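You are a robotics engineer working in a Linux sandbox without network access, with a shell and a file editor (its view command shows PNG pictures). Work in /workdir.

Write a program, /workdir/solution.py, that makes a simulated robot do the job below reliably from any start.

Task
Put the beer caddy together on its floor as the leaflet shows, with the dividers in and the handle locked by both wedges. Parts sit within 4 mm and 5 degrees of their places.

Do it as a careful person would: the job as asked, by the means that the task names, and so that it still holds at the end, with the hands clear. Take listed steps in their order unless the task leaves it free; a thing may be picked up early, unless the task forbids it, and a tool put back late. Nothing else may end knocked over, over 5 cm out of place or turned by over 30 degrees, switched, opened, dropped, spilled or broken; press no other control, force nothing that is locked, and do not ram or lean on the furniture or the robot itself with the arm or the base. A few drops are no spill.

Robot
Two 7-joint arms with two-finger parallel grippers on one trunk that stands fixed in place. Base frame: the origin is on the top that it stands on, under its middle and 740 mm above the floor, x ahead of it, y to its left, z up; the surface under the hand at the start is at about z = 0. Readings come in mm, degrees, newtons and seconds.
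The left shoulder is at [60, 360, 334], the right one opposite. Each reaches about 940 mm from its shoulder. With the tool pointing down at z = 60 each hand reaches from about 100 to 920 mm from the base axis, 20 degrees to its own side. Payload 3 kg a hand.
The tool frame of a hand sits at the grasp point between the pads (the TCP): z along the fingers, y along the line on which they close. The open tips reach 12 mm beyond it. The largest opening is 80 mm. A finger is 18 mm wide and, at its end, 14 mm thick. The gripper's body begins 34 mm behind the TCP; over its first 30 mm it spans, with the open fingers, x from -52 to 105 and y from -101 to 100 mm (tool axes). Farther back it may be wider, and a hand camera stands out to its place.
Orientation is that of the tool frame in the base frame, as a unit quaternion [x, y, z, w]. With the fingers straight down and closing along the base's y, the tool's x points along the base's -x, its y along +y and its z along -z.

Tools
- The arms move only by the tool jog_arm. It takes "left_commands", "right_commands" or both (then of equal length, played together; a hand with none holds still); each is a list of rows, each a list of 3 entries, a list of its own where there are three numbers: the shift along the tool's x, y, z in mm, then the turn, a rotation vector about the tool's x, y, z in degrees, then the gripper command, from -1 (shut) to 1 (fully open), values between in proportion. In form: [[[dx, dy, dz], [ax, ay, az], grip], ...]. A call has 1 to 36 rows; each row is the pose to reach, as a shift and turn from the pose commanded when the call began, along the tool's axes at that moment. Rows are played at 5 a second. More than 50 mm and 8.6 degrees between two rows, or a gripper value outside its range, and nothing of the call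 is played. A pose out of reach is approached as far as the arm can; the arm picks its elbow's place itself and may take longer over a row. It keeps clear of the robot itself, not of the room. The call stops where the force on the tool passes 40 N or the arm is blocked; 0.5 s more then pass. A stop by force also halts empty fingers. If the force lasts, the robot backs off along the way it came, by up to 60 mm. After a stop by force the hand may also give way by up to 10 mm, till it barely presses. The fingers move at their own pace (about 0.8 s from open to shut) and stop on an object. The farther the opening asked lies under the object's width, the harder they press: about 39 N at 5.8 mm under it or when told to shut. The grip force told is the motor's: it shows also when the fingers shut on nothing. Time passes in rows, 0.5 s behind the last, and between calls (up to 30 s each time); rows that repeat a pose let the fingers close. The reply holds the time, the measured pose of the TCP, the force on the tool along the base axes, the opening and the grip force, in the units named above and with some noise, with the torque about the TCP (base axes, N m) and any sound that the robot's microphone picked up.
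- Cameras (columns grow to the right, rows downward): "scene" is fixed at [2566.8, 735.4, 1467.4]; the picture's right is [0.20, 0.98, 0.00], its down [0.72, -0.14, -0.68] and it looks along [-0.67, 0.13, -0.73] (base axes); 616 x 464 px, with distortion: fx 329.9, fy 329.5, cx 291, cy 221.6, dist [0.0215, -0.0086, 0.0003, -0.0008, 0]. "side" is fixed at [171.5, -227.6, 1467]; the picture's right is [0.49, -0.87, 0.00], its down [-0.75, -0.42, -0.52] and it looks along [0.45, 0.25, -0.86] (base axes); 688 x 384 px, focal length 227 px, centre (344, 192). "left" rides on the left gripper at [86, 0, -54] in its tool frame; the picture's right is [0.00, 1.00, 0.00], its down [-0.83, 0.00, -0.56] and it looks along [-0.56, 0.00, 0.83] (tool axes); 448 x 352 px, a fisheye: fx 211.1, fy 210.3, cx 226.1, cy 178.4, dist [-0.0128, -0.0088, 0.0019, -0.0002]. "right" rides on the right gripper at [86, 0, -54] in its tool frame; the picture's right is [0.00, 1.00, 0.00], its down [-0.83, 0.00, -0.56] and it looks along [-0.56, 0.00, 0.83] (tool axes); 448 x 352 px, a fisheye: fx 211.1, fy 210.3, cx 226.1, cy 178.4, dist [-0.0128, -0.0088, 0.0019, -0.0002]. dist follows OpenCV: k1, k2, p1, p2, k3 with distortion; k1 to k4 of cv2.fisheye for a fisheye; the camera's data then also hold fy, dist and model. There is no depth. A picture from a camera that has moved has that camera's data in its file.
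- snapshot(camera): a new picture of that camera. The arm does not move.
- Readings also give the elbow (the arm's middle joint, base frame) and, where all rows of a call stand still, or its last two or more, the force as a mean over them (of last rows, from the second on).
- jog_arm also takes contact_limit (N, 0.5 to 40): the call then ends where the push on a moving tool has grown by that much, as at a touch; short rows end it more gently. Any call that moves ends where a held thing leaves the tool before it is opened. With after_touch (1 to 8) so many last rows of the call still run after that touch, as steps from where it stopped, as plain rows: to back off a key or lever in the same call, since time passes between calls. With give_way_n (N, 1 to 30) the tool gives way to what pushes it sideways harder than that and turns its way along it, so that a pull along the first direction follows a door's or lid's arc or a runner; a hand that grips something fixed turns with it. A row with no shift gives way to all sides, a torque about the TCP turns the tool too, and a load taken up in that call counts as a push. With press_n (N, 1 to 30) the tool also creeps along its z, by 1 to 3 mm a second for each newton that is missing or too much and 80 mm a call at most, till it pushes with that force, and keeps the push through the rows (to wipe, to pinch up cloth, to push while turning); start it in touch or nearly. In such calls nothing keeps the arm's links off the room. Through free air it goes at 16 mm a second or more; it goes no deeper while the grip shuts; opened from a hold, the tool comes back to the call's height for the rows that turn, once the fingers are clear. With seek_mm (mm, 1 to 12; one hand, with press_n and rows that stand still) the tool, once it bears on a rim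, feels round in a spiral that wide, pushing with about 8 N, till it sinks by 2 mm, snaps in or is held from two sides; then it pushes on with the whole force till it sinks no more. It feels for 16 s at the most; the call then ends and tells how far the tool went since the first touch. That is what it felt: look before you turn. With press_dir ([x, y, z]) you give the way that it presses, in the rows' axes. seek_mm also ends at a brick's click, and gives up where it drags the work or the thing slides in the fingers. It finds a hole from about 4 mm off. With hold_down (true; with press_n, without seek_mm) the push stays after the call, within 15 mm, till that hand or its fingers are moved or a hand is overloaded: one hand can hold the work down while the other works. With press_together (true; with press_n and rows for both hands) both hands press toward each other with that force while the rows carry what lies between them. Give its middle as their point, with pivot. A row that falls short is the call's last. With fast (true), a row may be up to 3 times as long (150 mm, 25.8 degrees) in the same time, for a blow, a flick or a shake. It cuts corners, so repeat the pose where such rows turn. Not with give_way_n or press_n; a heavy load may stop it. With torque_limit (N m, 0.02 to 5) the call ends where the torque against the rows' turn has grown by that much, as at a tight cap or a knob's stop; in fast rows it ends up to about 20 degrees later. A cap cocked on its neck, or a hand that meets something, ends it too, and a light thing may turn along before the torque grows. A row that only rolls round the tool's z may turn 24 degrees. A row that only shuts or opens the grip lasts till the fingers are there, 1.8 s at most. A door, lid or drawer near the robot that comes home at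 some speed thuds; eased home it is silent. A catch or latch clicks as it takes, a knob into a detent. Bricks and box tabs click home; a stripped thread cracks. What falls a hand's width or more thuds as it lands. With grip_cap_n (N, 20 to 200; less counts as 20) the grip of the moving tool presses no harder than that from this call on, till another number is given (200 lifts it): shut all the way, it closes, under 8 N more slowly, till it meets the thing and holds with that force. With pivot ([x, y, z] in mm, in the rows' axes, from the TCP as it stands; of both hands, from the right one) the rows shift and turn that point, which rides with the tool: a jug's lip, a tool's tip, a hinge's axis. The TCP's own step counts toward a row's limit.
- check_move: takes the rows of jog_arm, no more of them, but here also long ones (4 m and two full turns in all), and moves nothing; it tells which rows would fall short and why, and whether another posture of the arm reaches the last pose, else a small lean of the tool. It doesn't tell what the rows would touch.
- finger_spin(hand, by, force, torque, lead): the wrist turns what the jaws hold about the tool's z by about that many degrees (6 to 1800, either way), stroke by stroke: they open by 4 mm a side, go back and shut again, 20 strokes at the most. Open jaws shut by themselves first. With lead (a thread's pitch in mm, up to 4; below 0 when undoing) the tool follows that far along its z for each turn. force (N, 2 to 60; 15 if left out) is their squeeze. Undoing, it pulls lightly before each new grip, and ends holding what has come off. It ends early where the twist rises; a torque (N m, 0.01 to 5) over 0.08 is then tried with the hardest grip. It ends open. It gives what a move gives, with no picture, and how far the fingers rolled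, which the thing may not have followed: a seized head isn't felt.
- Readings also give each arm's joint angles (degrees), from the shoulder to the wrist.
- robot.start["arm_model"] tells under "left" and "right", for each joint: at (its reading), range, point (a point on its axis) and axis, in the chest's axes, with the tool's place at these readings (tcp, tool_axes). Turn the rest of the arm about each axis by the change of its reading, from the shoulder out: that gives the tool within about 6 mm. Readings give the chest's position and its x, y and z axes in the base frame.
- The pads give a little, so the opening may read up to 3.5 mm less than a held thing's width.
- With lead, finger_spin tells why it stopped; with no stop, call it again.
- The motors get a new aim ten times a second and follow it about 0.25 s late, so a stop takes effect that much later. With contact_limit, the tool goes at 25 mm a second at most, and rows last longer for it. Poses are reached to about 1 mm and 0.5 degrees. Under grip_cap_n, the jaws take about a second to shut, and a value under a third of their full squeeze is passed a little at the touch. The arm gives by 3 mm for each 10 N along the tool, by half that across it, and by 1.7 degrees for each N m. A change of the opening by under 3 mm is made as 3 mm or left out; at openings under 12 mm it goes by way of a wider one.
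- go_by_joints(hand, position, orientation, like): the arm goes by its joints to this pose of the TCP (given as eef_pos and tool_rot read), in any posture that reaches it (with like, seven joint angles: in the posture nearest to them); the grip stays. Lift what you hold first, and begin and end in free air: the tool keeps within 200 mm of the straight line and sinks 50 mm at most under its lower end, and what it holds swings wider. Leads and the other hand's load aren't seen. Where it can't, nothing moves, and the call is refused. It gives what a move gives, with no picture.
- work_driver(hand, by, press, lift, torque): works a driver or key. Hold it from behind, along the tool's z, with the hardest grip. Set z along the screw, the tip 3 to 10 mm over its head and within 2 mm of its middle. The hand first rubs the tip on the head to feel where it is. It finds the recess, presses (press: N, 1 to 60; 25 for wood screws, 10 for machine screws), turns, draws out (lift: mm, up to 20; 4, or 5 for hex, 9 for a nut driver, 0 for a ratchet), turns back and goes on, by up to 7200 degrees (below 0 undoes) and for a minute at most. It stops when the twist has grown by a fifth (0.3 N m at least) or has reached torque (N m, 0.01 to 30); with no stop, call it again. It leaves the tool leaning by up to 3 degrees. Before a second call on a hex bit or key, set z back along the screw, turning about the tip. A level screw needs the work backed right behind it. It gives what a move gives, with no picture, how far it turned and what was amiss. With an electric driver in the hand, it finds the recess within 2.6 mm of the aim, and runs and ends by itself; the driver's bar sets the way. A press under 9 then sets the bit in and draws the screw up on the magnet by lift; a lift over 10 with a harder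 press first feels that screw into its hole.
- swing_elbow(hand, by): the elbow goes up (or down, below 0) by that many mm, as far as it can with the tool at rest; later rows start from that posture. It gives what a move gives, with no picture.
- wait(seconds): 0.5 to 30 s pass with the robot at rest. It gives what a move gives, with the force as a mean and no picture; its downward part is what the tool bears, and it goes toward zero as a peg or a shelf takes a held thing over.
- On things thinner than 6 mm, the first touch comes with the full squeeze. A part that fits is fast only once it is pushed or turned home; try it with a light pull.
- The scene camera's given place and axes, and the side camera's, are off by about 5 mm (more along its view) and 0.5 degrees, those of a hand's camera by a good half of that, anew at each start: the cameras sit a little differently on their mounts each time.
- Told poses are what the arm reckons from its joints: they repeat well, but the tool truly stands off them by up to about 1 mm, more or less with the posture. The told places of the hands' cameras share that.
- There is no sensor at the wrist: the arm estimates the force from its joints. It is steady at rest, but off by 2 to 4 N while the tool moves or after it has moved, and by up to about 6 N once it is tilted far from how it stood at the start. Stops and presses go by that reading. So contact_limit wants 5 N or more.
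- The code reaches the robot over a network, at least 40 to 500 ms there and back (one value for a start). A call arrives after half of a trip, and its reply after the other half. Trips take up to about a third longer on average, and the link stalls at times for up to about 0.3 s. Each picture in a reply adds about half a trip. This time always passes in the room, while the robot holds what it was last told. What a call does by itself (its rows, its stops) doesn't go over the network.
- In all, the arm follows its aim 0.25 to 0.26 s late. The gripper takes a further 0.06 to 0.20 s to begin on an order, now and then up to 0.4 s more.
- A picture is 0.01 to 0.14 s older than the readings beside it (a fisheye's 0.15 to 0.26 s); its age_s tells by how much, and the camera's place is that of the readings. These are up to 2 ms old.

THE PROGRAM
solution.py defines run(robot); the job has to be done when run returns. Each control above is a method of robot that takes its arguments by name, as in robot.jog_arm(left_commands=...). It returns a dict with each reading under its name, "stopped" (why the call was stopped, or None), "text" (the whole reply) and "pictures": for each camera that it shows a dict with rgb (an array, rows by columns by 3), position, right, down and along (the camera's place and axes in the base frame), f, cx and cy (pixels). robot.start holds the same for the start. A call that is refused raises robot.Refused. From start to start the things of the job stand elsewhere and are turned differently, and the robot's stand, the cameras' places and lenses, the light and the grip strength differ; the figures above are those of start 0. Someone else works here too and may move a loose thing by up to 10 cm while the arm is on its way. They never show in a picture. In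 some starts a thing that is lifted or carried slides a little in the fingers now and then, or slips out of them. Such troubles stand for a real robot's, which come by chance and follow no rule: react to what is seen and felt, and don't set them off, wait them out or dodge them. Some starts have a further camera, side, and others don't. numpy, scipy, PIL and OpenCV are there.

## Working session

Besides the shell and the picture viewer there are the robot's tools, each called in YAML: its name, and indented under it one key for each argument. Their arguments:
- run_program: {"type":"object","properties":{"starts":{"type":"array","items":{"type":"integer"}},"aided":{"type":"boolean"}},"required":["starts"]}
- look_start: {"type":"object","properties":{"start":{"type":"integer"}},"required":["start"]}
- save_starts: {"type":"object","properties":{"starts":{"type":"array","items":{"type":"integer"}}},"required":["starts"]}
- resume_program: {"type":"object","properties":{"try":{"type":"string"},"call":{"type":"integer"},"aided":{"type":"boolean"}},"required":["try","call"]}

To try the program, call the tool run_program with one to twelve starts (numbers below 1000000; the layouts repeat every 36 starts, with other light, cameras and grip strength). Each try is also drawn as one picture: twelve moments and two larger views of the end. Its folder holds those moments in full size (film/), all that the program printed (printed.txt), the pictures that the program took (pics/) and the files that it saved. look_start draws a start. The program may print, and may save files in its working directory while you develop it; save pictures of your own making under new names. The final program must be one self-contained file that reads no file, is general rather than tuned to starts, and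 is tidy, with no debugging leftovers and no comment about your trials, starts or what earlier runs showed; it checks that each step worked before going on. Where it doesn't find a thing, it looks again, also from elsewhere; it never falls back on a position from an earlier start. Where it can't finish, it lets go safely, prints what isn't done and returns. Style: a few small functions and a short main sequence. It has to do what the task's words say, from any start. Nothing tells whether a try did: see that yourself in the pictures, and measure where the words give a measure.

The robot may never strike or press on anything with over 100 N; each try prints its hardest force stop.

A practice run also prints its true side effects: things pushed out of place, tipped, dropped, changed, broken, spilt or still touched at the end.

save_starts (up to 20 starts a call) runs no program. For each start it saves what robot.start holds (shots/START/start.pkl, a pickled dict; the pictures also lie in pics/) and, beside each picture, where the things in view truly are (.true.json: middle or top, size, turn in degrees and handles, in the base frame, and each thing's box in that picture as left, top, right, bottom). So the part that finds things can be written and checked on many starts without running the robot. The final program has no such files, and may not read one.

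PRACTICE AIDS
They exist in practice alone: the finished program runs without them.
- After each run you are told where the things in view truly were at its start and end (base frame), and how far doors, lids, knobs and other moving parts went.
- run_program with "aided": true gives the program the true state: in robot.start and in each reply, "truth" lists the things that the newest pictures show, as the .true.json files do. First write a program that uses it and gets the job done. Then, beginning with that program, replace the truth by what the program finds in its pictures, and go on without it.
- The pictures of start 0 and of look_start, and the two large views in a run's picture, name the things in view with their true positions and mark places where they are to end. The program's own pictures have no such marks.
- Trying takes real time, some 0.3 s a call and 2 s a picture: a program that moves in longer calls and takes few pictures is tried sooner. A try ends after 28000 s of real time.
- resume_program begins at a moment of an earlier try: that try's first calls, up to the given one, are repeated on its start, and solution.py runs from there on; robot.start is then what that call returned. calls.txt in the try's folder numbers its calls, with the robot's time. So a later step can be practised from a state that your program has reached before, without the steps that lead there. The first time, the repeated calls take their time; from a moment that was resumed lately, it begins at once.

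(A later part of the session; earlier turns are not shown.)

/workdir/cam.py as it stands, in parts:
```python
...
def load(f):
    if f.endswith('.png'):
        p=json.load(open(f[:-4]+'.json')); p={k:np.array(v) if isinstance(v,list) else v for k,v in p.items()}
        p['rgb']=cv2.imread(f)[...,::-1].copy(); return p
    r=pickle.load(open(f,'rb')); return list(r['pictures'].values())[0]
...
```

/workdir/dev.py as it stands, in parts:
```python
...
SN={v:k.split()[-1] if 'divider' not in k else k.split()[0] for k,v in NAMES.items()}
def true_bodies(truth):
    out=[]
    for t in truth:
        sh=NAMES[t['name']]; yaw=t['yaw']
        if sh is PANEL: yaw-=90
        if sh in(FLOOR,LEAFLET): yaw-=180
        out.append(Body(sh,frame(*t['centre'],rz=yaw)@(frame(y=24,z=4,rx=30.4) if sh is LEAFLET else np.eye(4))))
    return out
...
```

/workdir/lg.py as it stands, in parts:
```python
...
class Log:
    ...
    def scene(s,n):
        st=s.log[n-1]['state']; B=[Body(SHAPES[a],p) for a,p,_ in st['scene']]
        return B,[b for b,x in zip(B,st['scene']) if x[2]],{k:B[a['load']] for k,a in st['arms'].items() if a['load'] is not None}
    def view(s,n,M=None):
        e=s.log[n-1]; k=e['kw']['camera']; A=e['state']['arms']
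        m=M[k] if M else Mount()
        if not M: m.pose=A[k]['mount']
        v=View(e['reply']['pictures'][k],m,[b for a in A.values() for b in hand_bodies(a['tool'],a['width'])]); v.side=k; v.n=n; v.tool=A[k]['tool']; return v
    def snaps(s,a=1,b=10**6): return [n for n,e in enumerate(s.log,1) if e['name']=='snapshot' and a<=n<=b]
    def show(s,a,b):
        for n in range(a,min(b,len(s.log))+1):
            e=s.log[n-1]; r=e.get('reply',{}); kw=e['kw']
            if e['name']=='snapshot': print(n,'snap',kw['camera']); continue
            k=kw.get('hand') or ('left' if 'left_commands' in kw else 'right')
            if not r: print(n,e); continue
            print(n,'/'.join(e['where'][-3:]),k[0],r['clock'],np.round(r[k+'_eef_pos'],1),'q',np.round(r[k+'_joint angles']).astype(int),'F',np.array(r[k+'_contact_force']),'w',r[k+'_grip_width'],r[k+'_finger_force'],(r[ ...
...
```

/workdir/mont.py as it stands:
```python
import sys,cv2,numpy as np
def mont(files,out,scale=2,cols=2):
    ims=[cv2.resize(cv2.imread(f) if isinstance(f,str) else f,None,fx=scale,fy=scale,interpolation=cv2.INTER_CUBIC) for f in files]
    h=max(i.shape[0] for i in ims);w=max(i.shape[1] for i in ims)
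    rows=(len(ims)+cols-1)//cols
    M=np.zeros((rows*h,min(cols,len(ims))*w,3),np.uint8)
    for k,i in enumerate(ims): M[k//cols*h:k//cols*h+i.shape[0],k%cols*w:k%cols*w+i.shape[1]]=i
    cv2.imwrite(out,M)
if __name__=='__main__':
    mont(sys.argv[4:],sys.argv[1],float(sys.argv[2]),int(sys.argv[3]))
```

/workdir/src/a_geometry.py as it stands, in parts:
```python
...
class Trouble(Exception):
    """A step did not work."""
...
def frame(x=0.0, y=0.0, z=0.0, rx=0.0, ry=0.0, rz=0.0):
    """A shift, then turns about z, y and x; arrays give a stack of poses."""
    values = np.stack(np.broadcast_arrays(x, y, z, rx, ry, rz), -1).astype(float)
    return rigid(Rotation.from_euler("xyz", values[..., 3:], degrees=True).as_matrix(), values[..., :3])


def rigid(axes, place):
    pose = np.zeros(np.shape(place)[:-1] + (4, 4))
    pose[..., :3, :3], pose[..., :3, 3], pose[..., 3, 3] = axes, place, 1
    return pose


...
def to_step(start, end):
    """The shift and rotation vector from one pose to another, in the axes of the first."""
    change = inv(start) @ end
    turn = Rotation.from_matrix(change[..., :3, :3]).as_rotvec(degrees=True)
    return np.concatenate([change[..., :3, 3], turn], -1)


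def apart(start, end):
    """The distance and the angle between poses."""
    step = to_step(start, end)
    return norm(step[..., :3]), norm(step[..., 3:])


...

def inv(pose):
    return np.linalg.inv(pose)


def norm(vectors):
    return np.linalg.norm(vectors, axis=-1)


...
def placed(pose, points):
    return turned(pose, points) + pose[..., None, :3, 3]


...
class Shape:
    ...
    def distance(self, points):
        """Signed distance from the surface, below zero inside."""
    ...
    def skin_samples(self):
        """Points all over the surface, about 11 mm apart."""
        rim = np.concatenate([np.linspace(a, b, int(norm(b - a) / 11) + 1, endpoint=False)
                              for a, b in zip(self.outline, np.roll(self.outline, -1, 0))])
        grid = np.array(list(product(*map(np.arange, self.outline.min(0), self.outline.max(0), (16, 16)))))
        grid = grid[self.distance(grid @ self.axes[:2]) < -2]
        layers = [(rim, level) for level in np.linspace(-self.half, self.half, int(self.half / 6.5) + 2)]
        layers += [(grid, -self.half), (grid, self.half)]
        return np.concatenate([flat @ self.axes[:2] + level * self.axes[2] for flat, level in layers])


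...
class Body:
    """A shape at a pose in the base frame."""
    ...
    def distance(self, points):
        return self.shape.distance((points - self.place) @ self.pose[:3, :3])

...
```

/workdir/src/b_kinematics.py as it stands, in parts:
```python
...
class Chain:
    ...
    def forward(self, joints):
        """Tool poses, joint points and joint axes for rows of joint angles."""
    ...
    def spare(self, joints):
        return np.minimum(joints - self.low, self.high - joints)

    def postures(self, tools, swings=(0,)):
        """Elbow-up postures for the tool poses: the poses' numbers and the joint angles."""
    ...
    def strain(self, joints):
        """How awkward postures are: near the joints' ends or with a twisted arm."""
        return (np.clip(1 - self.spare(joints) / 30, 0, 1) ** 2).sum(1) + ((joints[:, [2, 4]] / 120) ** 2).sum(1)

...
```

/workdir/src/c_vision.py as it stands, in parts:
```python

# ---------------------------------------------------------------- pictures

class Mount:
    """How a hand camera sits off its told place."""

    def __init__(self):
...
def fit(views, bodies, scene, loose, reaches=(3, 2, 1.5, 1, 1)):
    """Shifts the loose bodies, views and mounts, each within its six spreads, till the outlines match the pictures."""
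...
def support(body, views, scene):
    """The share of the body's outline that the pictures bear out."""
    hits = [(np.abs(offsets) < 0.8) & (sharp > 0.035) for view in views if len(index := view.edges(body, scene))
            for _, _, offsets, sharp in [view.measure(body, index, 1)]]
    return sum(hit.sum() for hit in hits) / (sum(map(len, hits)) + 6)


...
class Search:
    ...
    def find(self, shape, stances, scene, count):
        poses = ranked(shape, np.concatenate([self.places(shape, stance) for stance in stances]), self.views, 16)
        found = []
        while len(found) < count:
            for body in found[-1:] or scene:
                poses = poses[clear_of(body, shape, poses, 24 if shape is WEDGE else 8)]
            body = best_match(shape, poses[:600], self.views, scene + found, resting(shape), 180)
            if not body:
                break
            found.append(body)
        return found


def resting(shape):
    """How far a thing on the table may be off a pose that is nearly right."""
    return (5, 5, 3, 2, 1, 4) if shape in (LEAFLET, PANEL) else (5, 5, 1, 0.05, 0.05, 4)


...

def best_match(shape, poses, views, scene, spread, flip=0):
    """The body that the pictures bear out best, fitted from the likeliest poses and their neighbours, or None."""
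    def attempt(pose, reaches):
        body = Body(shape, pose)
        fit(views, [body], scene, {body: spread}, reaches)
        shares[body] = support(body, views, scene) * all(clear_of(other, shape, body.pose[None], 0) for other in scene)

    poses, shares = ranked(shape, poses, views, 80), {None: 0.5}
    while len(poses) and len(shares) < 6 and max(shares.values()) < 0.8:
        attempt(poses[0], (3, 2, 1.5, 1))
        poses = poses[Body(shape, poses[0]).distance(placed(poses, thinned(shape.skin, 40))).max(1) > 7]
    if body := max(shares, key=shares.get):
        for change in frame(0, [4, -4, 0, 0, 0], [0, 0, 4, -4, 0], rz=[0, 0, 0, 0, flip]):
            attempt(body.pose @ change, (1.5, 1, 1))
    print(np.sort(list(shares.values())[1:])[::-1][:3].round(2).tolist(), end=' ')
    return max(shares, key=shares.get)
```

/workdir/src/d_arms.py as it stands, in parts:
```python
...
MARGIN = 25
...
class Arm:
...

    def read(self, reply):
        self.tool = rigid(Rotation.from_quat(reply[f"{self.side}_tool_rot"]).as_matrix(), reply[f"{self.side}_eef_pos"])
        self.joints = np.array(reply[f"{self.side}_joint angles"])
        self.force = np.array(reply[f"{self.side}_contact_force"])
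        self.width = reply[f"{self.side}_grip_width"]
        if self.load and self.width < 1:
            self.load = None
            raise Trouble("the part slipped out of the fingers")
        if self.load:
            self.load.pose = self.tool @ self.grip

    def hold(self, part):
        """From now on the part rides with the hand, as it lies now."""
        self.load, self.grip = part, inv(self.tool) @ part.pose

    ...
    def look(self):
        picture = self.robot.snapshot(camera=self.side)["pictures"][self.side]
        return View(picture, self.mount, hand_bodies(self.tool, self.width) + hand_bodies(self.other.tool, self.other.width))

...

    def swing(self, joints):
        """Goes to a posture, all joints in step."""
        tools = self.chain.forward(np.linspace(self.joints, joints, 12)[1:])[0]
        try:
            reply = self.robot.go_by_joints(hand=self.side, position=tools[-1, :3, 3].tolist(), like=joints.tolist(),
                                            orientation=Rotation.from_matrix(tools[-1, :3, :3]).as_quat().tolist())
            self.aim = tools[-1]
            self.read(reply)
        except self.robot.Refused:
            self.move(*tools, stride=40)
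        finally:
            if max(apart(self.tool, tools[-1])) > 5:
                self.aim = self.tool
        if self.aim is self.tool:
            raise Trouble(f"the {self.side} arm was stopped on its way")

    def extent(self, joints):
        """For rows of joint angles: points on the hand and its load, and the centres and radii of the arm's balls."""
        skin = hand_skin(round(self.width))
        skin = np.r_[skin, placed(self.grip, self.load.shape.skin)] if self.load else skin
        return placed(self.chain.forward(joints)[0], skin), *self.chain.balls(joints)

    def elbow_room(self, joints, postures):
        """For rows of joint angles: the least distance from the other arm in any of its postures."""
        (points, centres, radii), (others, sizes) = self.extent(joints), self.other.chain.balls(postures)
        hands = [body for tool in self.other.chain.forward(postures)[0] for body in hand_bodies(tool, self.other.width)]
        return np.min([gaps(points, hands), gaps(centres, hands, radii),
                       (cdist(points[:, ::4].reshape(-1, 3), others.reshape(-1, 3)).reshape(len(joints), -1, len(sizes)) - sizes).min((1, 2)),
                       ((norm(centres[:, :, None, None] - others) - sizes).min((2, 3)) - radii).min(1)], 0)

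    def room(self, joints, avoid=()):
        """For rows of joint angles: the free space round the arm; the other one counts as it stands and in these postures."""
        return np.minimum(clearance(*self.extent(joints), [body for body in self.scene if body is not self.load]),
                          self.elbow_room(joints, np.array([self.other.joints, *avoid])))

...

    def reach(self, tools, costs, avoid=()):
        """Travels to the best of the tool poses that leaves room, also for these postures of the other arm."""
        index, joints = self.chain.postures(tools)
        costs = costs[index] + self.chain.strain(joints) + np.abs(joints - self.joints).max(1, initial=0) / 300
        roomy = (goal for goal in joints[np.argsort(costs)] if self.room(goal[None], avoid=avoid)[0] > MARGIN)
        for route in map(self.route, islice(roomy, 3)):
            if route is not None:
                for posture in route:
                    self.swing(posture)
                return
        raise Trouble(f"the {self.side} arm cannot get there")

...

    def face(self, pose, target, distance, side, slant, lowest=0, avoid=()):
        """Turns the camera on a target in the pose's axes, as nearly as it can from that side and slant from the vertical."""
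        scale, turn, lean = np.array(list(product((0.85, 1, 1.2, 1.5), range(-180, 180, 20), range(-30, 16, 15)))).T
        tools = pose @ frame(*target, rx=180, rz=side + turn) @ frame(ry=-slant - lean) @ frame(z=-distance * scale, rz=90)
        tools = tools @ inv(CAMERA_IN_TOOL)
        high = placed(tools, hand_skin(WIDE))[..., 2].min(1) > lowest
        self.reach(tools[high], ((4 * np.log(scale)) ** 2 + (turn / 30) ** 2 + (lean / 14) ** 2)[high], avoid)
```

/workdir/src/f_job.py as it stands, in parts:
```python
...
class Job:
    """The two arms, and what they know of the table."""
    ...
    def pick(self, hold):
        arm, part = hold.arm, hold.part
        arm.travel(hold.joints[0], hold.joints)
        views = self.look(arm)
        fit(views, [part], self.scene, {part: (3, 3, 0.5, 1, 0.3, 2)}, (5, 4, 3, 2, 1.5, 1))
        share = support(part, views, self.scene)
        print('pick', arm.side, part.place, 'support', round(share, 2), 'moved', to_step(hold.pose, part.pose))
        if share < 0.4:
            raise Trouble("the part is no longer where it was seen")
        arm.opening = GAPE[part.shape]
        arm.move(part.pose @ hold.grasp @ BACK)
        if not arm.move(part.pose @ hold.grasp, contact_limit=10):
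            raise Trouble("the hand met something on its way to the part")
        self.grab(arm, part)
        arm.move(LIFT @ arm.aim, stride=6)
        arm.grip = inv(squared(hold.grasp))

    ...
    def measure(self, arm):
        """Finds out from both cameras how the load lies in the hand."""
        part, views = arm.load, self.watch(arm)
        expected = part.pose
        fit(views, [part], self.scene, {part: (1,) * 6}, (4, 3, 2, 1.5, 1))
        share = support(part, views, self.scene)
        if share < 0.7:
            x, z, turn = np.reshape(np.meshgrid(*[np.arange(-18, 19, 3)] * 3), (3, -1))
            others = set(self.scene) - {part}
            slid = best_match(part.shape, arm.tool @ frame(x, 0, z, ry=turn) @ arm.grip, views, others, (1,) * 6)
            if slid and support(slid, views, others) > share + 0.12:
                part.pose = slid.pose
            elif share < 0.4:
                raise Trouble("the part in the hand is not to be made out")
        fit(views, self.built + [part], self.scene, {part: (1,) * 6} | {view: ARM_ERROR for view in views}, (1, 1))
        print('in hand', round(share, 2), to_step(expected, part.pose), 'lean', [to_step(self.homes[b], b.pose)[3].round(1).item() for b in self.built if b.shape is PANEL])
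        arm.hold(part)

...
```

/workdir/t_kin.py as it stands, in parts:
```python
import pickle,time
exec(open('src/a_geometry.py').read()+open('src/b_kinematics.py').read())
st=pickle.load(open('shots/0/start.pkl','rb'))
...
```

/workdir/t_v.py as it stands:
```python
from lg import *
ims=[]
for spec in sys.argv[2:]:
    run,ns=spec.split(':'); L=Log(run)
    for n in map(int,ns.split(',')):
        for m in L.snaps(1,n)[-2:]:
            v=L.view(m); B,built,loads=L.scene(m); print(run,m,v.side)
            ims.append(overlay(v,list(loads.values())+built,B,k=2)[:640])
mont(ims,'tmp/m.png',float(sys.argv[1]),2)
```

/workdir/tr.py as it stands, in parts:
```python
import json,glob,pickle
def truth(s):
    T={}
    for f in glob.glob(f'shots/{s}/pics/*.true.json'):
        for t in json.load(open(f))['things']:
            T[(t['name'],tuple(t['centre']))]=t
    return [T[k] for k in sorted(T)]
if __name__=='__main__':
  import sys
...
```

```bash
cd /workdir; sed -i "s/if not r: print(n,e); continue/if not r: print(n,e['name'],'REFUSED',np.round(kw.get('like',0))); continue/" lg.py; cat fake.py t_fake.py; cat > t_ref.py <<'EOF'
from lg import *
class R: pass
for run in sorted(glob.glob('runs/01[1-9]_*')):
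    run=run[5:]
    try: L=Log(run)
    except Exception: continue
    n0=int(run.split('start')[1])%36; r=R(); r.start=pickle.load(open(f'shots/{n0}/start.pkl','rb')); job=Job(r)
    for n,e in enumerate(L.log,1):
        if e['name']!='go_by_joints': continue
        for a in job.arms: d=e['state']['arms'][a.side]; a.joints=d.get('joints'); a.width=d.get('width')
        a=getattr(job,e['kw']['hand'])
        if a.joints is None: continue
        way=np.linspace(a.joints,e['kw']['like'],20); g=a.elbow_room(way,a.other.joints[None])
        if 'refused' in e or g.min()<30: print(run,n,a.side,'REF' if 'refused' in e else 'ok ',g.min().round(),g[-1].round(),np.round(a.joints).astype(int),np.round(e['kw']['like']).astype(int),a.chain.spare(way[-1]).min().round())
print(a.chain.low,a.chain.high)
EOF
python t_ref.py;  python t_v.py 1 014_start3:120
```

```text
# kinematic stand-in for the robot: checks planning offline
from dev import *
from tr import truth
class Fake:
    class Refused(Exception): pass
    def __init__(s,n):
        s.start=pickle.load(open(f'/workdir/shots/{n}/start.pkl','rb')); s.r=dict(s.start); s.ch={k:Chain(s.start,k) for k in('left','right')}; s.t=0; s.log=[]
        s.q={k:np.array(s.start[k+'_joint angles']) for k in s.ch}; s.held=9
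    def put(s,k,q):
        s.q[k]=q; T=s.ch[k].forward(q[None])[0][0]; s.r.update({k+'_eef_pos':T[:3,3],k+'_tool_rot':Rotation.from_matrix(T[:3,:3]).as_quat(),k+'_joint angles':q,'stopped':None}); return dict(s.r)
    def go_by_joints(s,hand,position,orientation,like):
        s.t+=.9+abs(like-s.q[hand]).max()/42; s.log.append((hand[0],np.round(position).astype(int).tolist())); return s.put(hand,np.array(like))
    def jog_arm(s,**kw):
        k='left' if 'left_commands' in kw else 'right'; q=s.q[k]; T=s.ch[k].forward(q[None])[0][0]
        for a,b,g in kw[k+'_commands']:
            n,ok=s.ch[k].solve((T@from_step(a+b))[None],q,1); s.t+=.2
            if not ok[0]: print('   !! unreachable row',k); break
            q=n[0]
        s.r[k+'_grip_width']=max(s.held,(g+1)*40); s.t+=.7
        return s.put(k,q)
    def snapshot(s,camera): return s.start
from fake import *
import dev,traceback
def desc(h):
    g=h.grasp; back=-g[:3,2]
    return f'{h.arm.side[0]} c{h.cost:.1f} u{g[0,3]:.0f} lean{np.degrees(np.arcsin(h.pose[:2,:3]@back)).round()} cam{(h.pose[:2,:3]@g[:3,0]).round()}'
dev.Arm.look=dev.Arm.settle=lambda s:None; dev.Job.check=lambda *a:None; dev.fit=lambda *a,**k:None; dev.support=lambda *a:1; dev.Job.measure=lambda *a,**k:None; dev.print=lambda *a,**k:None
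_p,_i=Job.pick,Job.insert
def pick(s,h): print('   pick',h.part.place[:2],desc(h),end=' | '); return _p(s,h)
def ins(s,h,st): print('put',desc(h),end=' | '); return _i(s,h,st)
Job.pick,Job.insert=pick,ins
_t=Arm.travel
def trav(s,g,*a):
    try: _t(s,g,*a)
    except Trouble:
        Q=np.array([s.joints,g]); print('\n   room',s.room(Q),len(s.stations(Q)),Q.round(),s.chain.forward(Q)[0][:,:3,3].round(),'other',s.other.tool[:3,3].round()); raise
Arm.travel=trav
for n in map(int,sys.argv[1:]):
    R=Fake(n); J=Job(R); J.scene+=true_bodies(truth(n)); J.floor=[b for b in J.scene if b.shape is FLOOR][0]; J.built.append(J.floor)
    if not any(b.shape is LEAFLET for b in J.scene): J.scene.append(Body(LEAFLET,frame(598,J.floor.place[1]-247,138,rx=30.2)))
    print('=====',n)
    for a in J.arms: a.move(frame(z=max(450-a.aim[2,3],0))@a.aim,stride=40)
    J.right.park(); J.left.park()
    for k,st in enumerate(STEPS):
        t0=time.time(); print(k,st.name,end='')
        try: J.mount(st)
        except Trouble as e:
            print('\n   TROUBLE',e,[f.name for f in traceback.extract_tb(e.__traceback__)][2:])
            p=next((a.load for a in J.arms if a.load),None) or next((b for b in J.scene if b.shape is st.shape and b not in J.built and len(J.built)<k+2),None)
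            for a in J.arms: a.load=None; a.ahead=[]
            if p: p.pose=J.floor.pose@st.goals[0]; J.built.append(p)
            for a in J.arms: a.read(R.put(a.side,a.chain.postures(frame(380,a.chain.shoulder[1],470,rx=180,rz=180)[None])[1][0])); a.aim=a.tool; a.fingers(80)
        print(f'{time.time()-t0:.0f}s robot {R.t:.0f}',flush=True)
011_start18 19 left ok  8.0 8.0 [ 48   0   8  88  -3  91 -69] [ 59  30  -6  55  -6  94 -96] 25.0
011_start18 23 left ok  9.0 50.0 [ 58  30  -3  56  -8  93 -96] [  -3  -49   -1  140    0   89 -153] 34.0
012_start0 100 right ok  28.0 39.0 [   2  -37    1  105    1  112 -117] [  -3   23    4   81   16  102 -144] 51.0
012_start0 133 right ok  10.0 11.0 [   7  -39   -1  109   -1  109 -174] [   6  -49   -1  140   -1   89 -175] 34.0
012_start0 134 left ok  9.0 50.0 [ 49  26   8  82  -9  81 -32] [ -3 -49  -1 140   0  89  27] 34.0
012_start2 100 right ok  28.0 39.0 [   2  -37    1  105    1  112 -117] [  -3   23    4   81   16  102 -144] 51.0
012_start2 133 right ok  10.0 12.0 [   7  -38   -2  109   -1  109 -175] [   6  -49   -1  140   -1   89 -175] 34.0
012_start2 134 left ok  10.0 50.0 [ 49  26   8  82  -9  81 -31] [ -3 -49  -1 140   0  89  27] 34.0
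013_start0 100 right ok  27.0 39.0 [   2  -37    1  105    1  112 -117] [  -3   23    4   81   16  102 -144] 51.0
013_start0 133 right ok  9.0 11.0 [   7  -39   -2  109   -1  109 -174] [   6  -49   -1  140   -1   89 -175] 34.0
013_start0 134 left ok  10.0 50.0 [ 49  26   8  82  -9  81 -32] [ -3 -49  -1 140   0  89  27] 34.0
013_start0 196 left REF 50.0 50.0 [ -5  14  14  87  39 116 -70] [  0  57  37  80  86 114 -25] 42.0
013_start0 211 right ok  27.0 27.0 [   6  -49   -1  140   -1   88 -145] [  6  -6   0 130  22  56 -96] 44.0
013_start0 247 right ok  28.0 50.0 [  6  -6   1 130  22  56 -96] [   3  -49    1  140    1   89 -117] 34.0
013_start0 350 left REF 50.0 50.0 [ 58  -6 -13 125 132  27  40] [ 48  13 -32 104  13  65 -83] 70.0
013_start0 354 right ok  25.0 25.0 [-11 -50   9 140   7  89  25] [  6  -6   0 130  22  56 -96] 44.0
013_start0 390 right ok  27.0 50.0 [  7  -6  -1 130  22  56 -96] [   3  -49    1  140    1   89 -117] 34.0
013_start2 100 right ok  26.0 38.0 [   2  -37    1  105    1  112 -117] [  -3   23    4   81   16  102 -144] 51.0
013_start3 91 left ok  30.0 30.0 [ 34  28 -12 104   2 102  47] [69 31 -1 75 10 79 66] 45.0
013_start3 100 right ok  26.0 38.0 [   2  -37    1  105    1  112 -117] [  -3   23    4   81   16  102 -145] 51.0
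013_start3 133 right ok  8.0 9.0 [   7  -39   -2  110   -1  109 -175] [   6  -49   -1  140   -1   89 -175] 34.0
013_start3 134 left ok  8.0 50.0 [ 51  26   6  82  -9  81 -32] [ -3 -49  -1 140   0  89  27] 34.0
013_start4 100 right ok  26.0 38.0 [   2  -37    1  105    0  112 -117] [  -3   23    4   81   16  102 -145] 51.0
013_start4 133 right ok  9.0 11.0 [   7  -39   -1  109   -1  109 -174] [   6  -49   -1  140   -1   89 -175] 34.0
013_start4 134 left ok  9.0 50.0 [ 48  26   9  82 -10  81 -31] [ -3 -49  -1 140   0  89  27] 34.0
014_start0 91 right ok  28.0 39.0 [   2  -37    1  105    1  112 -117] [  -3   23    4   81   16  102 -144] 51.0
014_start0 160 right ok  13.0 35.0 [ 49  10 -37 118   8  62   7] [ 45 -24  -5 129  -3  77 -26] 45.0
014_start0 161 right ok  26.0 50.0 [ 45 -24  -5 129  -3  77 -26] [ 40 -17   8 160   4  37 -45] 14.0
014_start0 162 right ok  25.0 37.0 [ 41 -17   8 160   4  37 -45] [ 41  14   6 143  -3  23 -40] 31.0
014_start0 170 right REF -0.0 50.0 [ 38 -16  10 161   4  34 -45] [  15  -46   21  138   -3   59 -100] 36.0
014_start0 172 right REF -8.0 -8.0 [ 36 -43   6 137 -19  61 -87] [ 33 -30  11 152  13   8 -97] 22.0
014_start1 91 right ok  28.0 39.0 [   2  -37    1  105    1  112 -117] [  -3   23    4   81   16  102 -144] 51.0
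014_start1 119 left ok  29.0 50.0 [ 53   8  12 112  -5  64 -26] [ 66  37   6 104  -6  40 -17] 62.0
014_start1 127 left REF 50.0 50.0 [ 60  12   5 114  -2  37  -3] [ 47  -5  -7 131   1 -16  43] 17.0
014_start1 174 left ok  28.0 50.0 [ 16  13  19 118  40  36 -86] [ 43 -13  23 141  12  18 -58] 33.0
014_start1 186 right ok  27.0 27.0 [  8 -49  -3 140  -2  89 -24] [  6  -6   0 130  22  56 -96] 44.0
014_start1 216 left ok  29.0 50.0 [  44   22    0  100    0   59 -136] [ 25   6  21 122   6  49 -63] 52.0
014_start1 227 right REF 50.0 50.0 [   0   10    5  108   50  102 -103] [  -4   35    9   94   78  137 -122] 42.0
014_start1 283 left REF 50.0 50.0 [ -4  22   7  81  73 136  30] [ 10  46  17  87  90 122  59] 53.0
014_start1 296 left REF 50.0 50.0 [ 11  41  21  92  91 119  59] [ 38  11   0  79  32  87 -93] 49.0
014_start1 300 right ok  25.0 25.0 [  4 -49   0 140   0  89  34] [  6  -6   0 130  22  56 -96] 44.0
014_start1 330 left ok  27.0 50.0 [  42   22    2   99   -1   59 -135] [  28   18    7  103    5   57 -105] 71.0
014_start1 338 left REF 50.0 50.0 [ 19  68  11  50   6  57 -70] [ -10  -12   43  122  -68  -11 -107] 22.0
014_start1 408 right ok  27.0 27.0 [  6 -49  -1 140  -1  88   5] [  6  -6   0 130  22  56 -96] 44.0
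014_start2 125 left ok  28.0 40.0 [69 29  1 78  9 76 68] [58  7  4 96  1 84 17] 66.0
014_start2 128 right ok  23.0 40.0 [   4    0   -5   74   22  105 -103] [  -2   29    3   94   16   82 -150] 59.0
014_start2 165 right ok  30.0 50.0 [   7  -40   -8  125   27   71 -108] [  3 -16  -4 148  27  45 -90] 26.0
014_start3 91 right ok  28.0 40.0 [   2  -37    1  105    1  112 -117] [  -3   23    4   81   16  102 -145] 51.0
[-164.  -99. -164.   30. -164.  -33. -209.] [164.  99. 164. 174. 164. 179. 119.]
014_start3 115 right
014_start3 120 left
```

View /workdir/tmp/m.png

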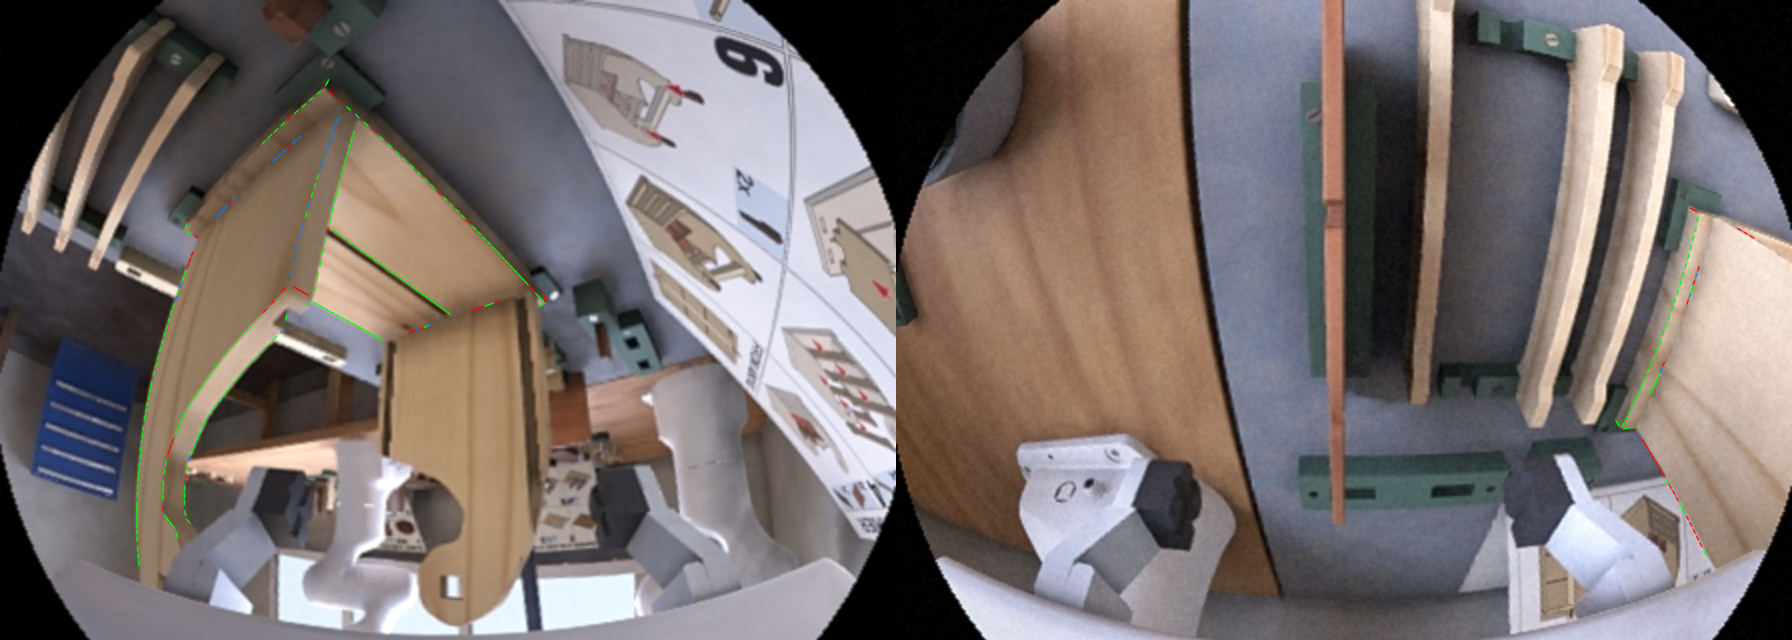

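```bash
cd /workdir; python - <<'EOF'
p='src/d_arms.py'; s=open(p).read()
a=s.index("    def swing(self, joints):"); b=s.index("    def extent(")
s=s[:a]+'''    def swing(self, joints):
        """Goes to a posture, all joints in step; a way that bends far is done in halves."""
        way = np.linspace(self.joints, joints, 11)
        tools = self.chain.forward(way)[0]
        places, short = tools[:, :3, 3], np.abs(joints - self.joints).max() < 12
        straight = norm(places - np.linspace(*places[::10], 11)).max() < 120 and places[:, 2].min() > places[::10, 2].min() - 30
        if (straight or short) and self.go_by_joints(tools[-1], joints):
            return
        if short:
            raise Trouble(f"the {self.side} arm may not go there")
        self.swing(way[5])
        self.swing(joints)

    def go_by_joints(self, tool, joints):
        """False if the robot refuses."""
        try:
            reply = self.robot.go_by_joints(hand=self.side, position=tool[:3, 3].tolist(), like=joints.tolist(),
                                            orientation=Rotation.from_matrix(tool[:3, :3]).as_quat().tolist())
        except self.robot.Refused:
            return False
        arrived = max(apart(tool, self.told(reply))) < 5
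        self.aim = tool if arrived else self.told(reply)
        self.read(reply)
        if not arrived:
            raise Trouble(f"the {self.side} arm was stopped on its way")
        return True

'''+s[b:]
s=s.replace('''    def read(self, reply):
        self.tool = rigid(Rotation.from_quat(reply[f"{self.side}_tool_rot"]).as_matrix(), reply[f"{self.side}_eef_pos"])
''','''    def told(self, reply):
        return rigid(Rotation.from_quat(reply[f"{self.side}_tool_rot"]).as_matrix(), reply[f"{self.side}_eef_pos"])

    def read(self, reply):
        self.tool = self.told(reply)
''')
open(p,'w').write(s)
EOF
grep -h -o "stopped in row.*" runs/01*/printed.txt | sed 's/row [0-9]*//; s/[0-9.]* N/N/' | sort | uniq -c | sort -rn | cut -c1-260| head; grep -h -o "stopped in row.*" runs/00*/printed.txt | sed 's/row [0-9]*//; s/[0-9.]* N/N/' | cut -c1-260| sort | uniq -c | sort -rn | head
```

```text
     10 stopped in  (left hand): the arm was blocked (forearm on something outside); the commanded pose is now the measured one
      7 stopped in  (right hand): the force on the tool changed by as much as was asked; the commanded pose now lies on the row's line, as far along as the tool got
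      2 stopped in  (right hand): the arm was blocked (forearm on something outside); the commanded pose is now the measu
      2 stopped in  (left hand): the held thing left the tool; the commanded pose is now the measured one
      1 stopped in  (right hand): the force on the tool passed its limit at N (the readings are from after the stop) (hand on the other arm); the commanded pose is now the measured one clock: 64.9
      1 stopped in  (right hand): the force on the tool passed its limit at N (the readings are from after the stop) (hand on the other arm); the commanded pose is now the measured one clock: 63.5
      1 stopped in  (right hand): the force on the tool changed by as much as was asked; the commanded pose now lies on the row's line, as far along as the tool got clock: 75.0
```

```bash
cd /workdir; cat > t_pk.py <<'EOF'
from lg import *
import dev
from tr import truth
dev.print=lambda *a,**k:None
for run in sys.argv[1:]:
    L=Log(run); TB=true_bodies(truth(int(run.split('start')[1])%36))
    for m in L.snaps():
        if 'pick' not in L.log[m-1]['where']: continue
        v=L.view(m); B,built,loads=L.scene(m); tip=placed(v.tool,np.array([(0,0,60.)]))
        part=min((b for b in B if b not in built),key=lambda b:b.distance(tip)[0]); others=set(B)-{part}
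        t=min((b for b in TB if b.shape is part.shape),key=lambda b:norm(b.place-part.place))
        t0=time.time()
        x,y,yaw=np.array(list(product(range(-6,7,3),range(-9,10),np.arange(-4,4.1,.8)))).T
        f=best_match(part.shape,part.pose@frame(x,y,rz=yaw),[v],others,(2,2,0.3,0.3,0.1,1))
        print(run,m,SN[part.shape],'prior',(part.place-t.place).round(1),'found',f and (f.place-t.place).round(1),f and round(support(f,[v],others),2),f'{time.time()-t0:.1f}s')
EOF
python t_pk.py 014_start3 014_start2 014_start1 014_start0
```

```text
014_start3 49 panel prior [-0.2  0.7  0.9] found [ 0.4  0.8 -3.1] 0.83 0.3s
014_start3 84 panel prior [ 0.2 -0.3  0.7] found [-0.5  0.4  0.7] 0.88 0.2s
014_start3 120 long prior [ 4.7 -0.1  0.3] found [0.3 0.7 0.3] 0.79 0.3s
014_start3 150 long prior [ 2.4  0.  -2. ] found [-0.1 -7.8 -1.9] 0.74 0.3s
014_start3 179 long prior [ 2.7 -0.1 -2. ] found [0.3 1.3 2. ] 0.82 0.2s
014_start2 49 panel prior [ 0.3 -0.3  0.6] found [-3.1  0.3  0.6] 0.84 0.1s
014_start2 84 panel prior [0.3 0.  0.4] found [-0.3  0.7  0.5] 0.92 0.1s
014_start2 120 panel prior [-0.6 -0.7 -0.4] found [0.2 0.3 3.6] 0.92 0.1s
014_start2 156 long prior [-0.1  0.5  0.4] found [0.7 0.6 0.6] 0.75 0.2s
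014_start1 49 panel prior [-0.4  1.3  1. ] found [0.5 2.5 1. ] 0.86 0.2s
014_start1 84 panel prior [0.5 1.1 0.6] found [-0.2  0.1  0.6] 0.87 0.2s
014_start1 121 slat prior [0.7 0.7 0.4] found [ 0.2 -5.  -3.4] 0.9 0.2s
014_start1 177 slat prior [0.3 0.5 0.2] found [ 0.4 -0.9  0.3] 0.92 0.2s
014_start1 219 slat prior [0.3 0.6 0.2] found [0.5 2.9 0.4] 0.9 0.2s
014_start1 275 slat prior [-0.7  0.5  0.7] found [-0.6  5.6 -3.2] 0.9 0.2s
014_start1 333 slat prior [-0.8  0.6  0.7] found [0.2 2.9 0.8] 0.89 0.2s
014_start1 388 slat prior [-1.   0.6  0.9] found [ 0.3  0.5 -2.9] 0.88 0.2s
014_start0 49 panel prior [-0.3  0.3  0.5] found [-3.6  1.1  0.5] 0.88 0.2s
014_start0 84 panel prior [0.  0.6 0.6] found [-0.  -0.2  0.6] 0.86 0.1s
014_start0 122 slat prior [0.2 0.1 0.1] found [-1.3  6.9 -3.6] 0.92 0.1s
014_start0 164 slat prior [-0.   0.3 -0.1] found [-1.5  2.4 -0.1] 0.9 0.1s
```

```bash
cd /workdir; python - <<'EOF'
p='src/c_vision.py'; s=open(p).read()
s=s.replace("scene + found, resting(shape), 180)","scene + found, resting(shape), LOOK_ALIKE)")
s=s.replace("def best_match(shape, poses, views, scene, spread, flip=0):","def best_match(shape, poses, views, scene, spread, changes=()):")
s=s.replace("fitted from the likeliest poses and their neighbours, or None","fitted from the likeliest poses and with those changes, or None")
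s=s.replace("        for change in frame(0, [4, -4, 0, 0, 0], [0, 0, 4, -4, 0], rz=[0, 0, 0, 0, flip]):\n","        for change in changes:\n")
s=s.replace("# ---------------------------------------------------------------- pictures\n","# ---------------------------------------------------------------- pictures\n\nLOOK_ALIKE = frame(0, [4, -4, 0, 0, 0], [0, 0, 4, -4, 0], rz=[0, 0, 0, 0, 180])\n\n")
open(p,'w').write(s)
p='src/a_geometry.py'; s=open(p).read()
s=s.replace('''def inv(pose):''','''def combinations(*values):
    """Every combination of the values, as one array for each."""
    return np.array(list(product(*values))).T


def inv(pose):''')
s=s.replace("grid = np.array(list(product(*map(np.arange, self.outline.min(0), self.outline.max(0), (16, 16)))))","grid = combinations(*map(np.arange, self.outline.min(0), self.outline.max(0), (16, 16))).T")
open(p,'w').write(s)
import re
for p in ('src/d_arms.py','src/e_plan.py'):
    s=open(p).read(); s=re.sub(r"np\.array\(list\(product\((.*)\)\)\)\.T",r"combinations(\1)",s); open(p,'w').write(s)
p='src/f_job.py'; s=open(p).read()
s=s.replace('''        views = self.look(arm)
        fit(views, [part], self.scene, {part: (3, 3, 0.5, 1, 0.3, 2)}, (5, 4, 3, 2, 1.5, 1))
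        share = support(part, views, self.scene)
        print('pick', arm.side, part.place, 'support', round(share, 2), 'moved', to_step(hold.pose, part.pose))
        if share < 0.4:
            raise Trouble("the part is no longer where it was seen")
''','''        y, yaw = combinations(range(-9, 10), np.arange(-4, 4.1, 0.8))
        views, others = self.look(arm), set(self.scene) - {part}
        seen = best_match(part.shape, part.pose @ frame(y=y, rz=yaw), views, others, (0.3, 1, 0.3, 0.5, 0.1, 1))
        if not seen:
            raise Trouble("the part is no longer where it was seen")
        print('pick', arm.side, part.place, 'moved', to_step(part.pose, seen.pose))
        part.pose = seen.pose
''')
s=s.replace("np.reshape(np.meshgrid(*[np.arange(-18, 19, 3)] * 3), (3, -1))","combinations(*[range(-18, 19, 3)] * 3)")
open(p,'w').write(s)
s=open('t_pk.py').read()
s=s.replace("range(-6,7,3)","[0]").replace("(2,2,0.3,0.3,0.1,1)","(0.3, 1, 0.3, 0.5, 0.1, 1)"); open('t_pk.py','w').write(s)
s=open('t_fake.py').read()
s=s.replace("dev.support=lambda *a:1;","dev.support=lambda *a:1; dev.best_match=lambda sh,p,*a:Body(sh,p[len(p)//2]); dev.Job.look_again=lambda s:(_ for _ in ()).throw(Trouble('again'));").replace("dev.print=lambda *a,**k:None","dev.print=lambda *a,**k:print(*a) if a[0]=='TROUBLE' else None"); open('t_fake.py','w').write(s)
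EOF
python t_pk.py 014_start3 014_start2 014_start1 014_start0; (timeout 500 python t_fake.py 2 > tmp/f2.txt &  timeout 500 python t_fake.py 26 > tmp/f26.txt; wait); cat tmp/f2.txt tmp/f26.txt | cut -c1-220
```

```text
014_start3 49 panel prior [-0.2  0.7  0.9] found [-0.2  0.8  0.9] 0.8 0.1s
014_start3 84 panel prior [ 0.2 -0.3  0.7] found [0.1 0.5 0.7] 0.88 0.1s
014_start3 120 long prior [ 4.7 -0.1  0.3] found [0.3 0.2 0.3] 0.79 0.1s
014_start3 150 long prior [ 2.4  0.  -2. ] found [-0.   0.2 -1.9] 0.7 0.1s
014_start3 179 long prior [ 2.7 -0.1 -2. ] found [ 0.2  0.1 -1.9] 0.74 0.1s
014_start2 49 panel prior [ 0.3 -0.3  0.6] found [0.3 0.2 0.6] 0.8 0.1s
014_start2 84 panel prior [0.3 0.  0.4] found [0.1 0.4 0.4] 0.92 0.1s
014_start2 120 panel prior [-0.6 -0.7 -0.4] found [-0.5  0.4 -0.3] 0.92 0.1s
014_start2 156 long prior [-0.1  0.5  0.4] found [0.  0.6 0.5] 0.78 0.1s
014_start1 49 panel prior [-0.4  1.3  1. ] found [-0.3  2.4  1. ] 0.87 0.1s
014_start1 84 panel prior [0.5 1.1 0.6] found [0.3 0.4 0.6] 0.83 0.1s
014_start1 121 slat prior [0.7 0.7 0.4] found [0.6 0.7 0.4] 0.76 0.1s
014_start1 177 slat prior [0.3 0.5 0.2] found [0.4 0.4 0.4] 0.92 0.0s
014_start1 219 slat prior [0.3 0.6 0.2] found [0.4 0.6 0.3] 0.86 0.0s
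014_start1 275 slat prior [-0.7  0.5  0.7] found [-0.6  0.5  0.8] 0.77 0.1s
014_start1 333 slat prior [-0.8  0.6  0.7] found [0.2 0.6 0.6] 0.85 0.0s
014_start1 388 slat prior [-1.   0.6  0.9] found [0.2 0.8 1. ] 0.87 0.0s
014_start0 49 panel prior [-0.3  0.3  0.5] found [-0.3  1.   0.5] 0.83 0.0s
014_start0 84 panel prior [0.  0.6 0.6] found [ 0.  -0.3  0.6] 0.86 0.0s
014_start0 122 slat prior [0.2 0.1 0.1] found [-1.3  0.1  0.2] 0.87 0.0s
014_start0 164 slat prior [-0.   0.3 -0.1] found [-1.5  0.3 -0. ] 0.75 0.1s
===== 2
0 end panel   pick [ 850. -300.] r c0.7 u8 lean[-10.  -0.] cam[-1.  0.] | put r c0.3 u8 lean[ -0. -10.] cam[-0. -1.] | 1s robot 34
1 end panel   pick [ 270. -300.] l c0.8 u8 lean[10. -0.] cam[-1.  0.] | put l c0.2 u8 lean[  0. -10.] cam[-0.  1.] | 7s robot 66
2 slat   pick [ 338. -110.] r c6.1 u-29 lean[0. 8.] cam[ 0. -1.] | put r c1.5 u-29 lean[ 8. -0.] cam[-1.  0.] | 17s robot 108
3 slat   pick [ 376. -110.] r c5.1 u-96 lean[0. 0.] cam[ 0. -1.] | put l c1.0 u-29 lean[0. 0.] cam[ 1. -0.] | 18s robot 167
4 slat   pick [ 300. -110.] l c6.8 u-96 lean[-0. 35.] cam[ 0. -1.] | put r c0.9 u0 lean[16.  0.] cam[-1. -0.] | 14s robot 223
5 slat   pick [ 744. -110.] r c7.6 u-96 lean[0. 8.] cam[ 0. -1.] | put l c0.9 u0 lean[-16.   0.] cam[ 1. -0.] | 9s robot 279
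6 slat   pick [ 782. -110.] l c7.8 u-96 lean[-0. 16.] cam[-0.  1.] | put r c0.8 u0 lean[-16.  -0.] cam[1. 0.] | 7s robot 336
7 slat   pick [ 820. -110.] r c5.2 u96 lean[  0. -35.] cam[-0.  1.] | put l c0.6 u0 lean[ 0. -0.] cam[-1. -0.] | 5s robot 397
8 long divider   pick [ 225. -120.] r c6.1 u-18 lean[0. 8.] cam[ 0. -1.] | put r c1.7 u18 lean[ 8. -0.] cam[-1.  0.] | 10s robot 431
9 short divider   pick [ 875. -130.] r c8.4 u55 lean[ -6. -20.] cam[ 0. -1.] | put r c3.6 u-55 lean[ -0. -20.] cam[-0. -1.] | 6s robot 484
10 short divider   pick [ 921. -130.] r c15.9 u55 lean[-23. -34.] cam[-0.  1.] | put r c3.3 u-55 lean[-0. 34.] cam[ 0. -1.] | 6s robot 535
11 handle   pick [557. -29.] l c12.2 u-129 lean[15.  1.] cam[1. 0.] | put r c2.4 u129 lean[-0.  0.] cam[-1. -0.] | 3s robot 591
12 wedge   pick [ 389. -285.] l c3.7 u0 lean[-0. -4.] cam[0. 1.] | put l c3.0 u0 lean[-0. -4.] cam[0. 1.] | 
   room [20.99 23.22] 97 [[ 63.  48.   0.  78.  -2.  57. -25.]
 [ 49.  18.   7.  88.  -5.  77. -33.]] [[ 389. -285.  112.]
 [ 435. -165.  366.]] other [ 350. -340.  470.]
TROUBLE there is no clear way for the left arm

   TROUBLE there is no clear way for the left arm ['carry', 'ins', 'insert', 'trav', 'travel']
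5s robot 605
13 wedge   pick [ 730. -285.] r c4.3 u0 lean[-0. -8.] cam[0. 1.] | put r c3.1 u-0 lean[ 0. -8.] cam[-0.  1.] | 1s robot 646
===== 26
0 end panel   pick [ 850. -350.] r c0.7 u8 lean[-10.  -0.] cam[-1.  0.] | put r c0.3 u8 lean[ -0. -10.] cam[-0. -1.] | 1s robot 34
1 end panel   pick [ 270. -350.] l c1.0 u8 lean[10. -0.] cam[-1.  0.] | put l c0.2 u8 lean[  0. -10.] cam[-0.  1.] | 
   room [20.36 38.  ] 82 [[ 60.  43.  18.  57.  -2.  84.  74.]
 [ 54.  36.   5.  66.  -8.  87. -30.]] [[ 278. -350.  323.]
 [ 452. -223.  326.]] other [ 350. -340.  650.]
TROUBLE there is no clear way for the left arm

   TROUBLE there is no clear way for the left arm ['carry', 'ins', 'insert', 'trav', 'travel']
3s robot 48
2 slat   pick [ 338. -160.] r c6.2 u-29 lean[0. 8.] cam[ 0. -1.] | put r c1.4 u-29 lean[ 8. -0.] cam[-1.  0.] | 16s robot 84
3 slat   pick [ 376. -160.] r c5.0 u-96 lean[0. 0.] cam[ 0. -1.] | put l c1.0 u-29 lean[0. 0.] cam[ 1. -0.] | 16s robot 143
4 slat   pick [ 300. -160.] l c6.7 u-96 lean[-0. 25.] cam[-0.  1.] | put r c0.9 u0 lean[16.  0.] cam[-1. -0.] | 14s robot 197
5 slat   pick [ 744. -160.] r c7.5 u-96 lean[0. 0.] cam[ 0. -1.] | put l c0.9 u0 lean[-16.   0.] cam[ 1. -0.] | 8s robot 254
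6 slat   pick [ 782. -160.] l c8.8 u-96 lean[-0. 35.] cam[-0.  1.] | put r c0.9 u0 lean[16.  0.] cam[-1. -0.] | 11s robot 305
7 slat   pick [ 820. -160.] r c5.2 u96 lean[  0. -35.] cam[ 0. -1.] | put l c0.6 u-0 lean[-0. -0.] cam[-1.  0.] | 4s robot 358
8 long divider   pick [ 225. -170.] l c9.0 u52 lean[-0.  8.] cam[-0.  1.] | put l c4.1 u-52 lean[ 8. -0.] cam[ 1. -0.] | TROUBLE the right arm cannot get there

   TROUBLE the right arm cannot get there ['carry', 'ins', 'insert', 'face', 'reach']
17s robot 376
9 short divider   pick [ 875. -180.] r c8.0 u55 lean[ -6. -20.] cam[-0.  1.] | put r c3.6 u-55 lean[ -0. -20.] cam[0. 1.] | 6s robot 428
10 short divider   pick [ 921. -180.] r c15.6 u55 lean[-21. -40.] cam[-0.  1.] | put r c2.8 u-55 lean[ 0. 40.] cam[ 0. -1.] | 5s robot 479
11 handleTROUBLE no handle can be gripped

   TROUBLE again ['<lambda>', '<genexpr>']
1s robot 481
12 wedge   pick [ 390. -335.] l c3.8 u0 lean[-0. -4.] cam[0. 1.] | 
   room [50.   26.28] 94 [[-10. -44.   7. 137.   5.  86.  -5.]
 [ 66.  60.  -1.  55.  -1.  69. -24.]] [[ 380.  360.  470.]
 [ 390. -339.  122.]] other [ 350. -340.  470.]
TROUBLE there is no clear way for the left arm

   TROUBLE again ['<lambda>', '<genexpr>']
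11s robot 484
13 wedge   pick [ 730. -335.] r c6.3 u0 lean[-0. -4.] cam[0. 1.] | put r c3.1 u-0 lean[ 0. -4.] cam[-0.  1.] | 1s robot 525
```

```bash
cd /workdir; python - <<'EOF'
p='src/d_arms.py'; s=open(p).read()
a=s.index("    def reach(self"); b=s.index("    def face(")
s=s[:a]+'''    def reach(self, postures, costs=0, avoid=()):
        """Travels to the best of the postures that leaves room, also for those postures of the other arm."""
        costs = costs + self.chain.strain(postures) + np.abs(postures - self.joints).max(1, initial=0) / 300
        roomy = (goal for goal in postures[np.argsort(costs)] if self.room(goal[None], avoid)[0] > MARGIN)
        for route in map(self.route, islice(roomy, 3)):
            if route is not None:
                for posture in route:
                    self.swing(posture)
                return
        raise Trouble(f"the {self.side} arm cannot get there")

    def park(self, avoid=()):
        self.reach(combinations((0, 20), [-40], [0], (105, 85), [0], [60], (self.joints[6], -45)).T, avoid=avoid)

'''+s[b:]
s=s.replace('''        self.reach(tools[high], ((4 * np.log(scale)) ** 2 + (turn / 30) ** 2 + (lean / 14) ** 2)[high], avoid)''','''        index, postures = self.chain.postures(tools[high])
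        self.reach(postures, ((4 * np.log(scale)) ** 2 + (turn / 30) ** 2 + (lean / 14) ** 2)[high][index], avoid)''')
s=s.replace('''        """Goes to a posture, all joints in step; a way that bends far is done in halves."""
''','''        """Goes to a posture, all joints in step; a way that bends far is done in halves."""
''')
open(p,'w').write(s)
EOF
(timeout 500 python t_fake.py 2 > tmp/f2.txt &  timeout 500 python t_fake.py 26 > tmp/f26.txt; wait); cat tmp/f2.txt tmp/f26.txt | cut -c1-220 | grep -v "^. slat"
```

```text
===== 2
0 end panel   pick [ 850. -300.] r c0.7 u8 lean[-10.  -0.] cam[-1.  0.] | put r c0.3 u8 lean[ -0. -10.] cam[-0. -1.] | 1s robot 34
1 end panel   pick [ 270. -300.] l c0.8 u8 lean[10. -0.] cam[-1.  0.] | put l c0.2 u8 lean[  0. -10.] cam[-0.  1.] | 6s robot 65
8 long divider   pick [ 225. -120.] r c6.1 u-18 lean[0. 8.] cam[ 0. -1.] | put r c1.7 u18 lean[ 8. -0.] cam[-1.  0.] | 11s robot 420
9 short divider   pick [ 875. -130.] r c8.4 u55 lean[ -6. -20.] cam[ 0. -1.] | put r c3.6 u-55 lean[ -0. -20.] cam[-0. -1.] | 8s robot 473
10 short divider   pick [ 921. -130.] r c15.9 u55 lean[-23. -34.] cam[-0.  1.] | put r c3.3 u-55 lean[-0. 34.] cam[ 0. -1.] | 7s robot 524
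11 handle   pick [557. -29.] l c12.2 u-129 lean[15.  1.] cam[1. 0.] | put r c2.4 u129 lean[-0.  0.] cam[-1. -0.] | 3s robot 581
12 wedge   pick [ 389. -285.] l c3.7 u0 lean[-0. -4.] cam[0. 1.] | put l c3.0 u0 lean[-0. -4.] cam[0. 1.] | 6s robot 619
13 wedge   pick [ 730. -285.] r c4.3 u0 lean[-0. -8.] cam[0. 1.] | put r c3.1 u-0 lean[ 0. -8.] cam[-0.  1.] | 2s robot 665
===== 26
0 end panel   pick [ 850. -350.] r c0.7 u8 lean[-10.  -0.] cam[-1.  0.] | put r c0.3 u8 lean[ -0. -10.] cam[-0. -1.] | 1s robot 35
1 end panel   pick [ 270. -350.] l c1.0 u8 lean[10. -0.] cam[-1.  0.] | put l c0.2 u8 lean[  0. -10.] cam[-0.  1.] | TROUBLE the right arm cannot get there

   TROUBLE the right arm cannot get there ['carry', 'ins', 'insert', 'face', 'reach']
15s robot 52
8 long divider   pick [ 225. -170.] l c9.0 u52 lean[-0.  8.] cam[-0.  1.] | put l c4.1 u-52 lean[ 8. -0.] cam[ 1. -0.] | TROUBLE the right arm cannot get there

   TROUBLE the right arm cannot get there ['carry', 'ins', 'insert', 'face', 'reach']
19s robot 375
9 short divider   pick [ 875. -180.] r c8.0 u55 lean[ -6. -20.] cam[-0.  1.] | put r c3.6 u-55 lean[ -0. -20.] cam[0. 1.] | 7s robot 426
10 short divider   pick [ 921. -180.] r c15.6 u55 lean[-21. -40.] cam[-0.  1.] | put r c2.8 u-55 lean[ 0. 40.] cam[ 0. -1.] | 6s robot 478
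11 handleTROUBLE no handle can be gripped

   TROUBLE again ['<lambda>', '<genexpr>']
1s robot 480
12 wedge   pick [ 390. -335.] l c3.8 u0 lean[-0. -4.] cam[0. 1.] | put l c3.0 u0 lean[-0. -4.] cam[0. 1.] | 8s robot 519
13 wedge   pick [ 730. -335.] r c6.3 u0 lean[-0. -4.] cam[0. 1.] | put r c3.1 u-0 lean[ 0. -4.] cam[-0.  1.] | 2s robot 566
```

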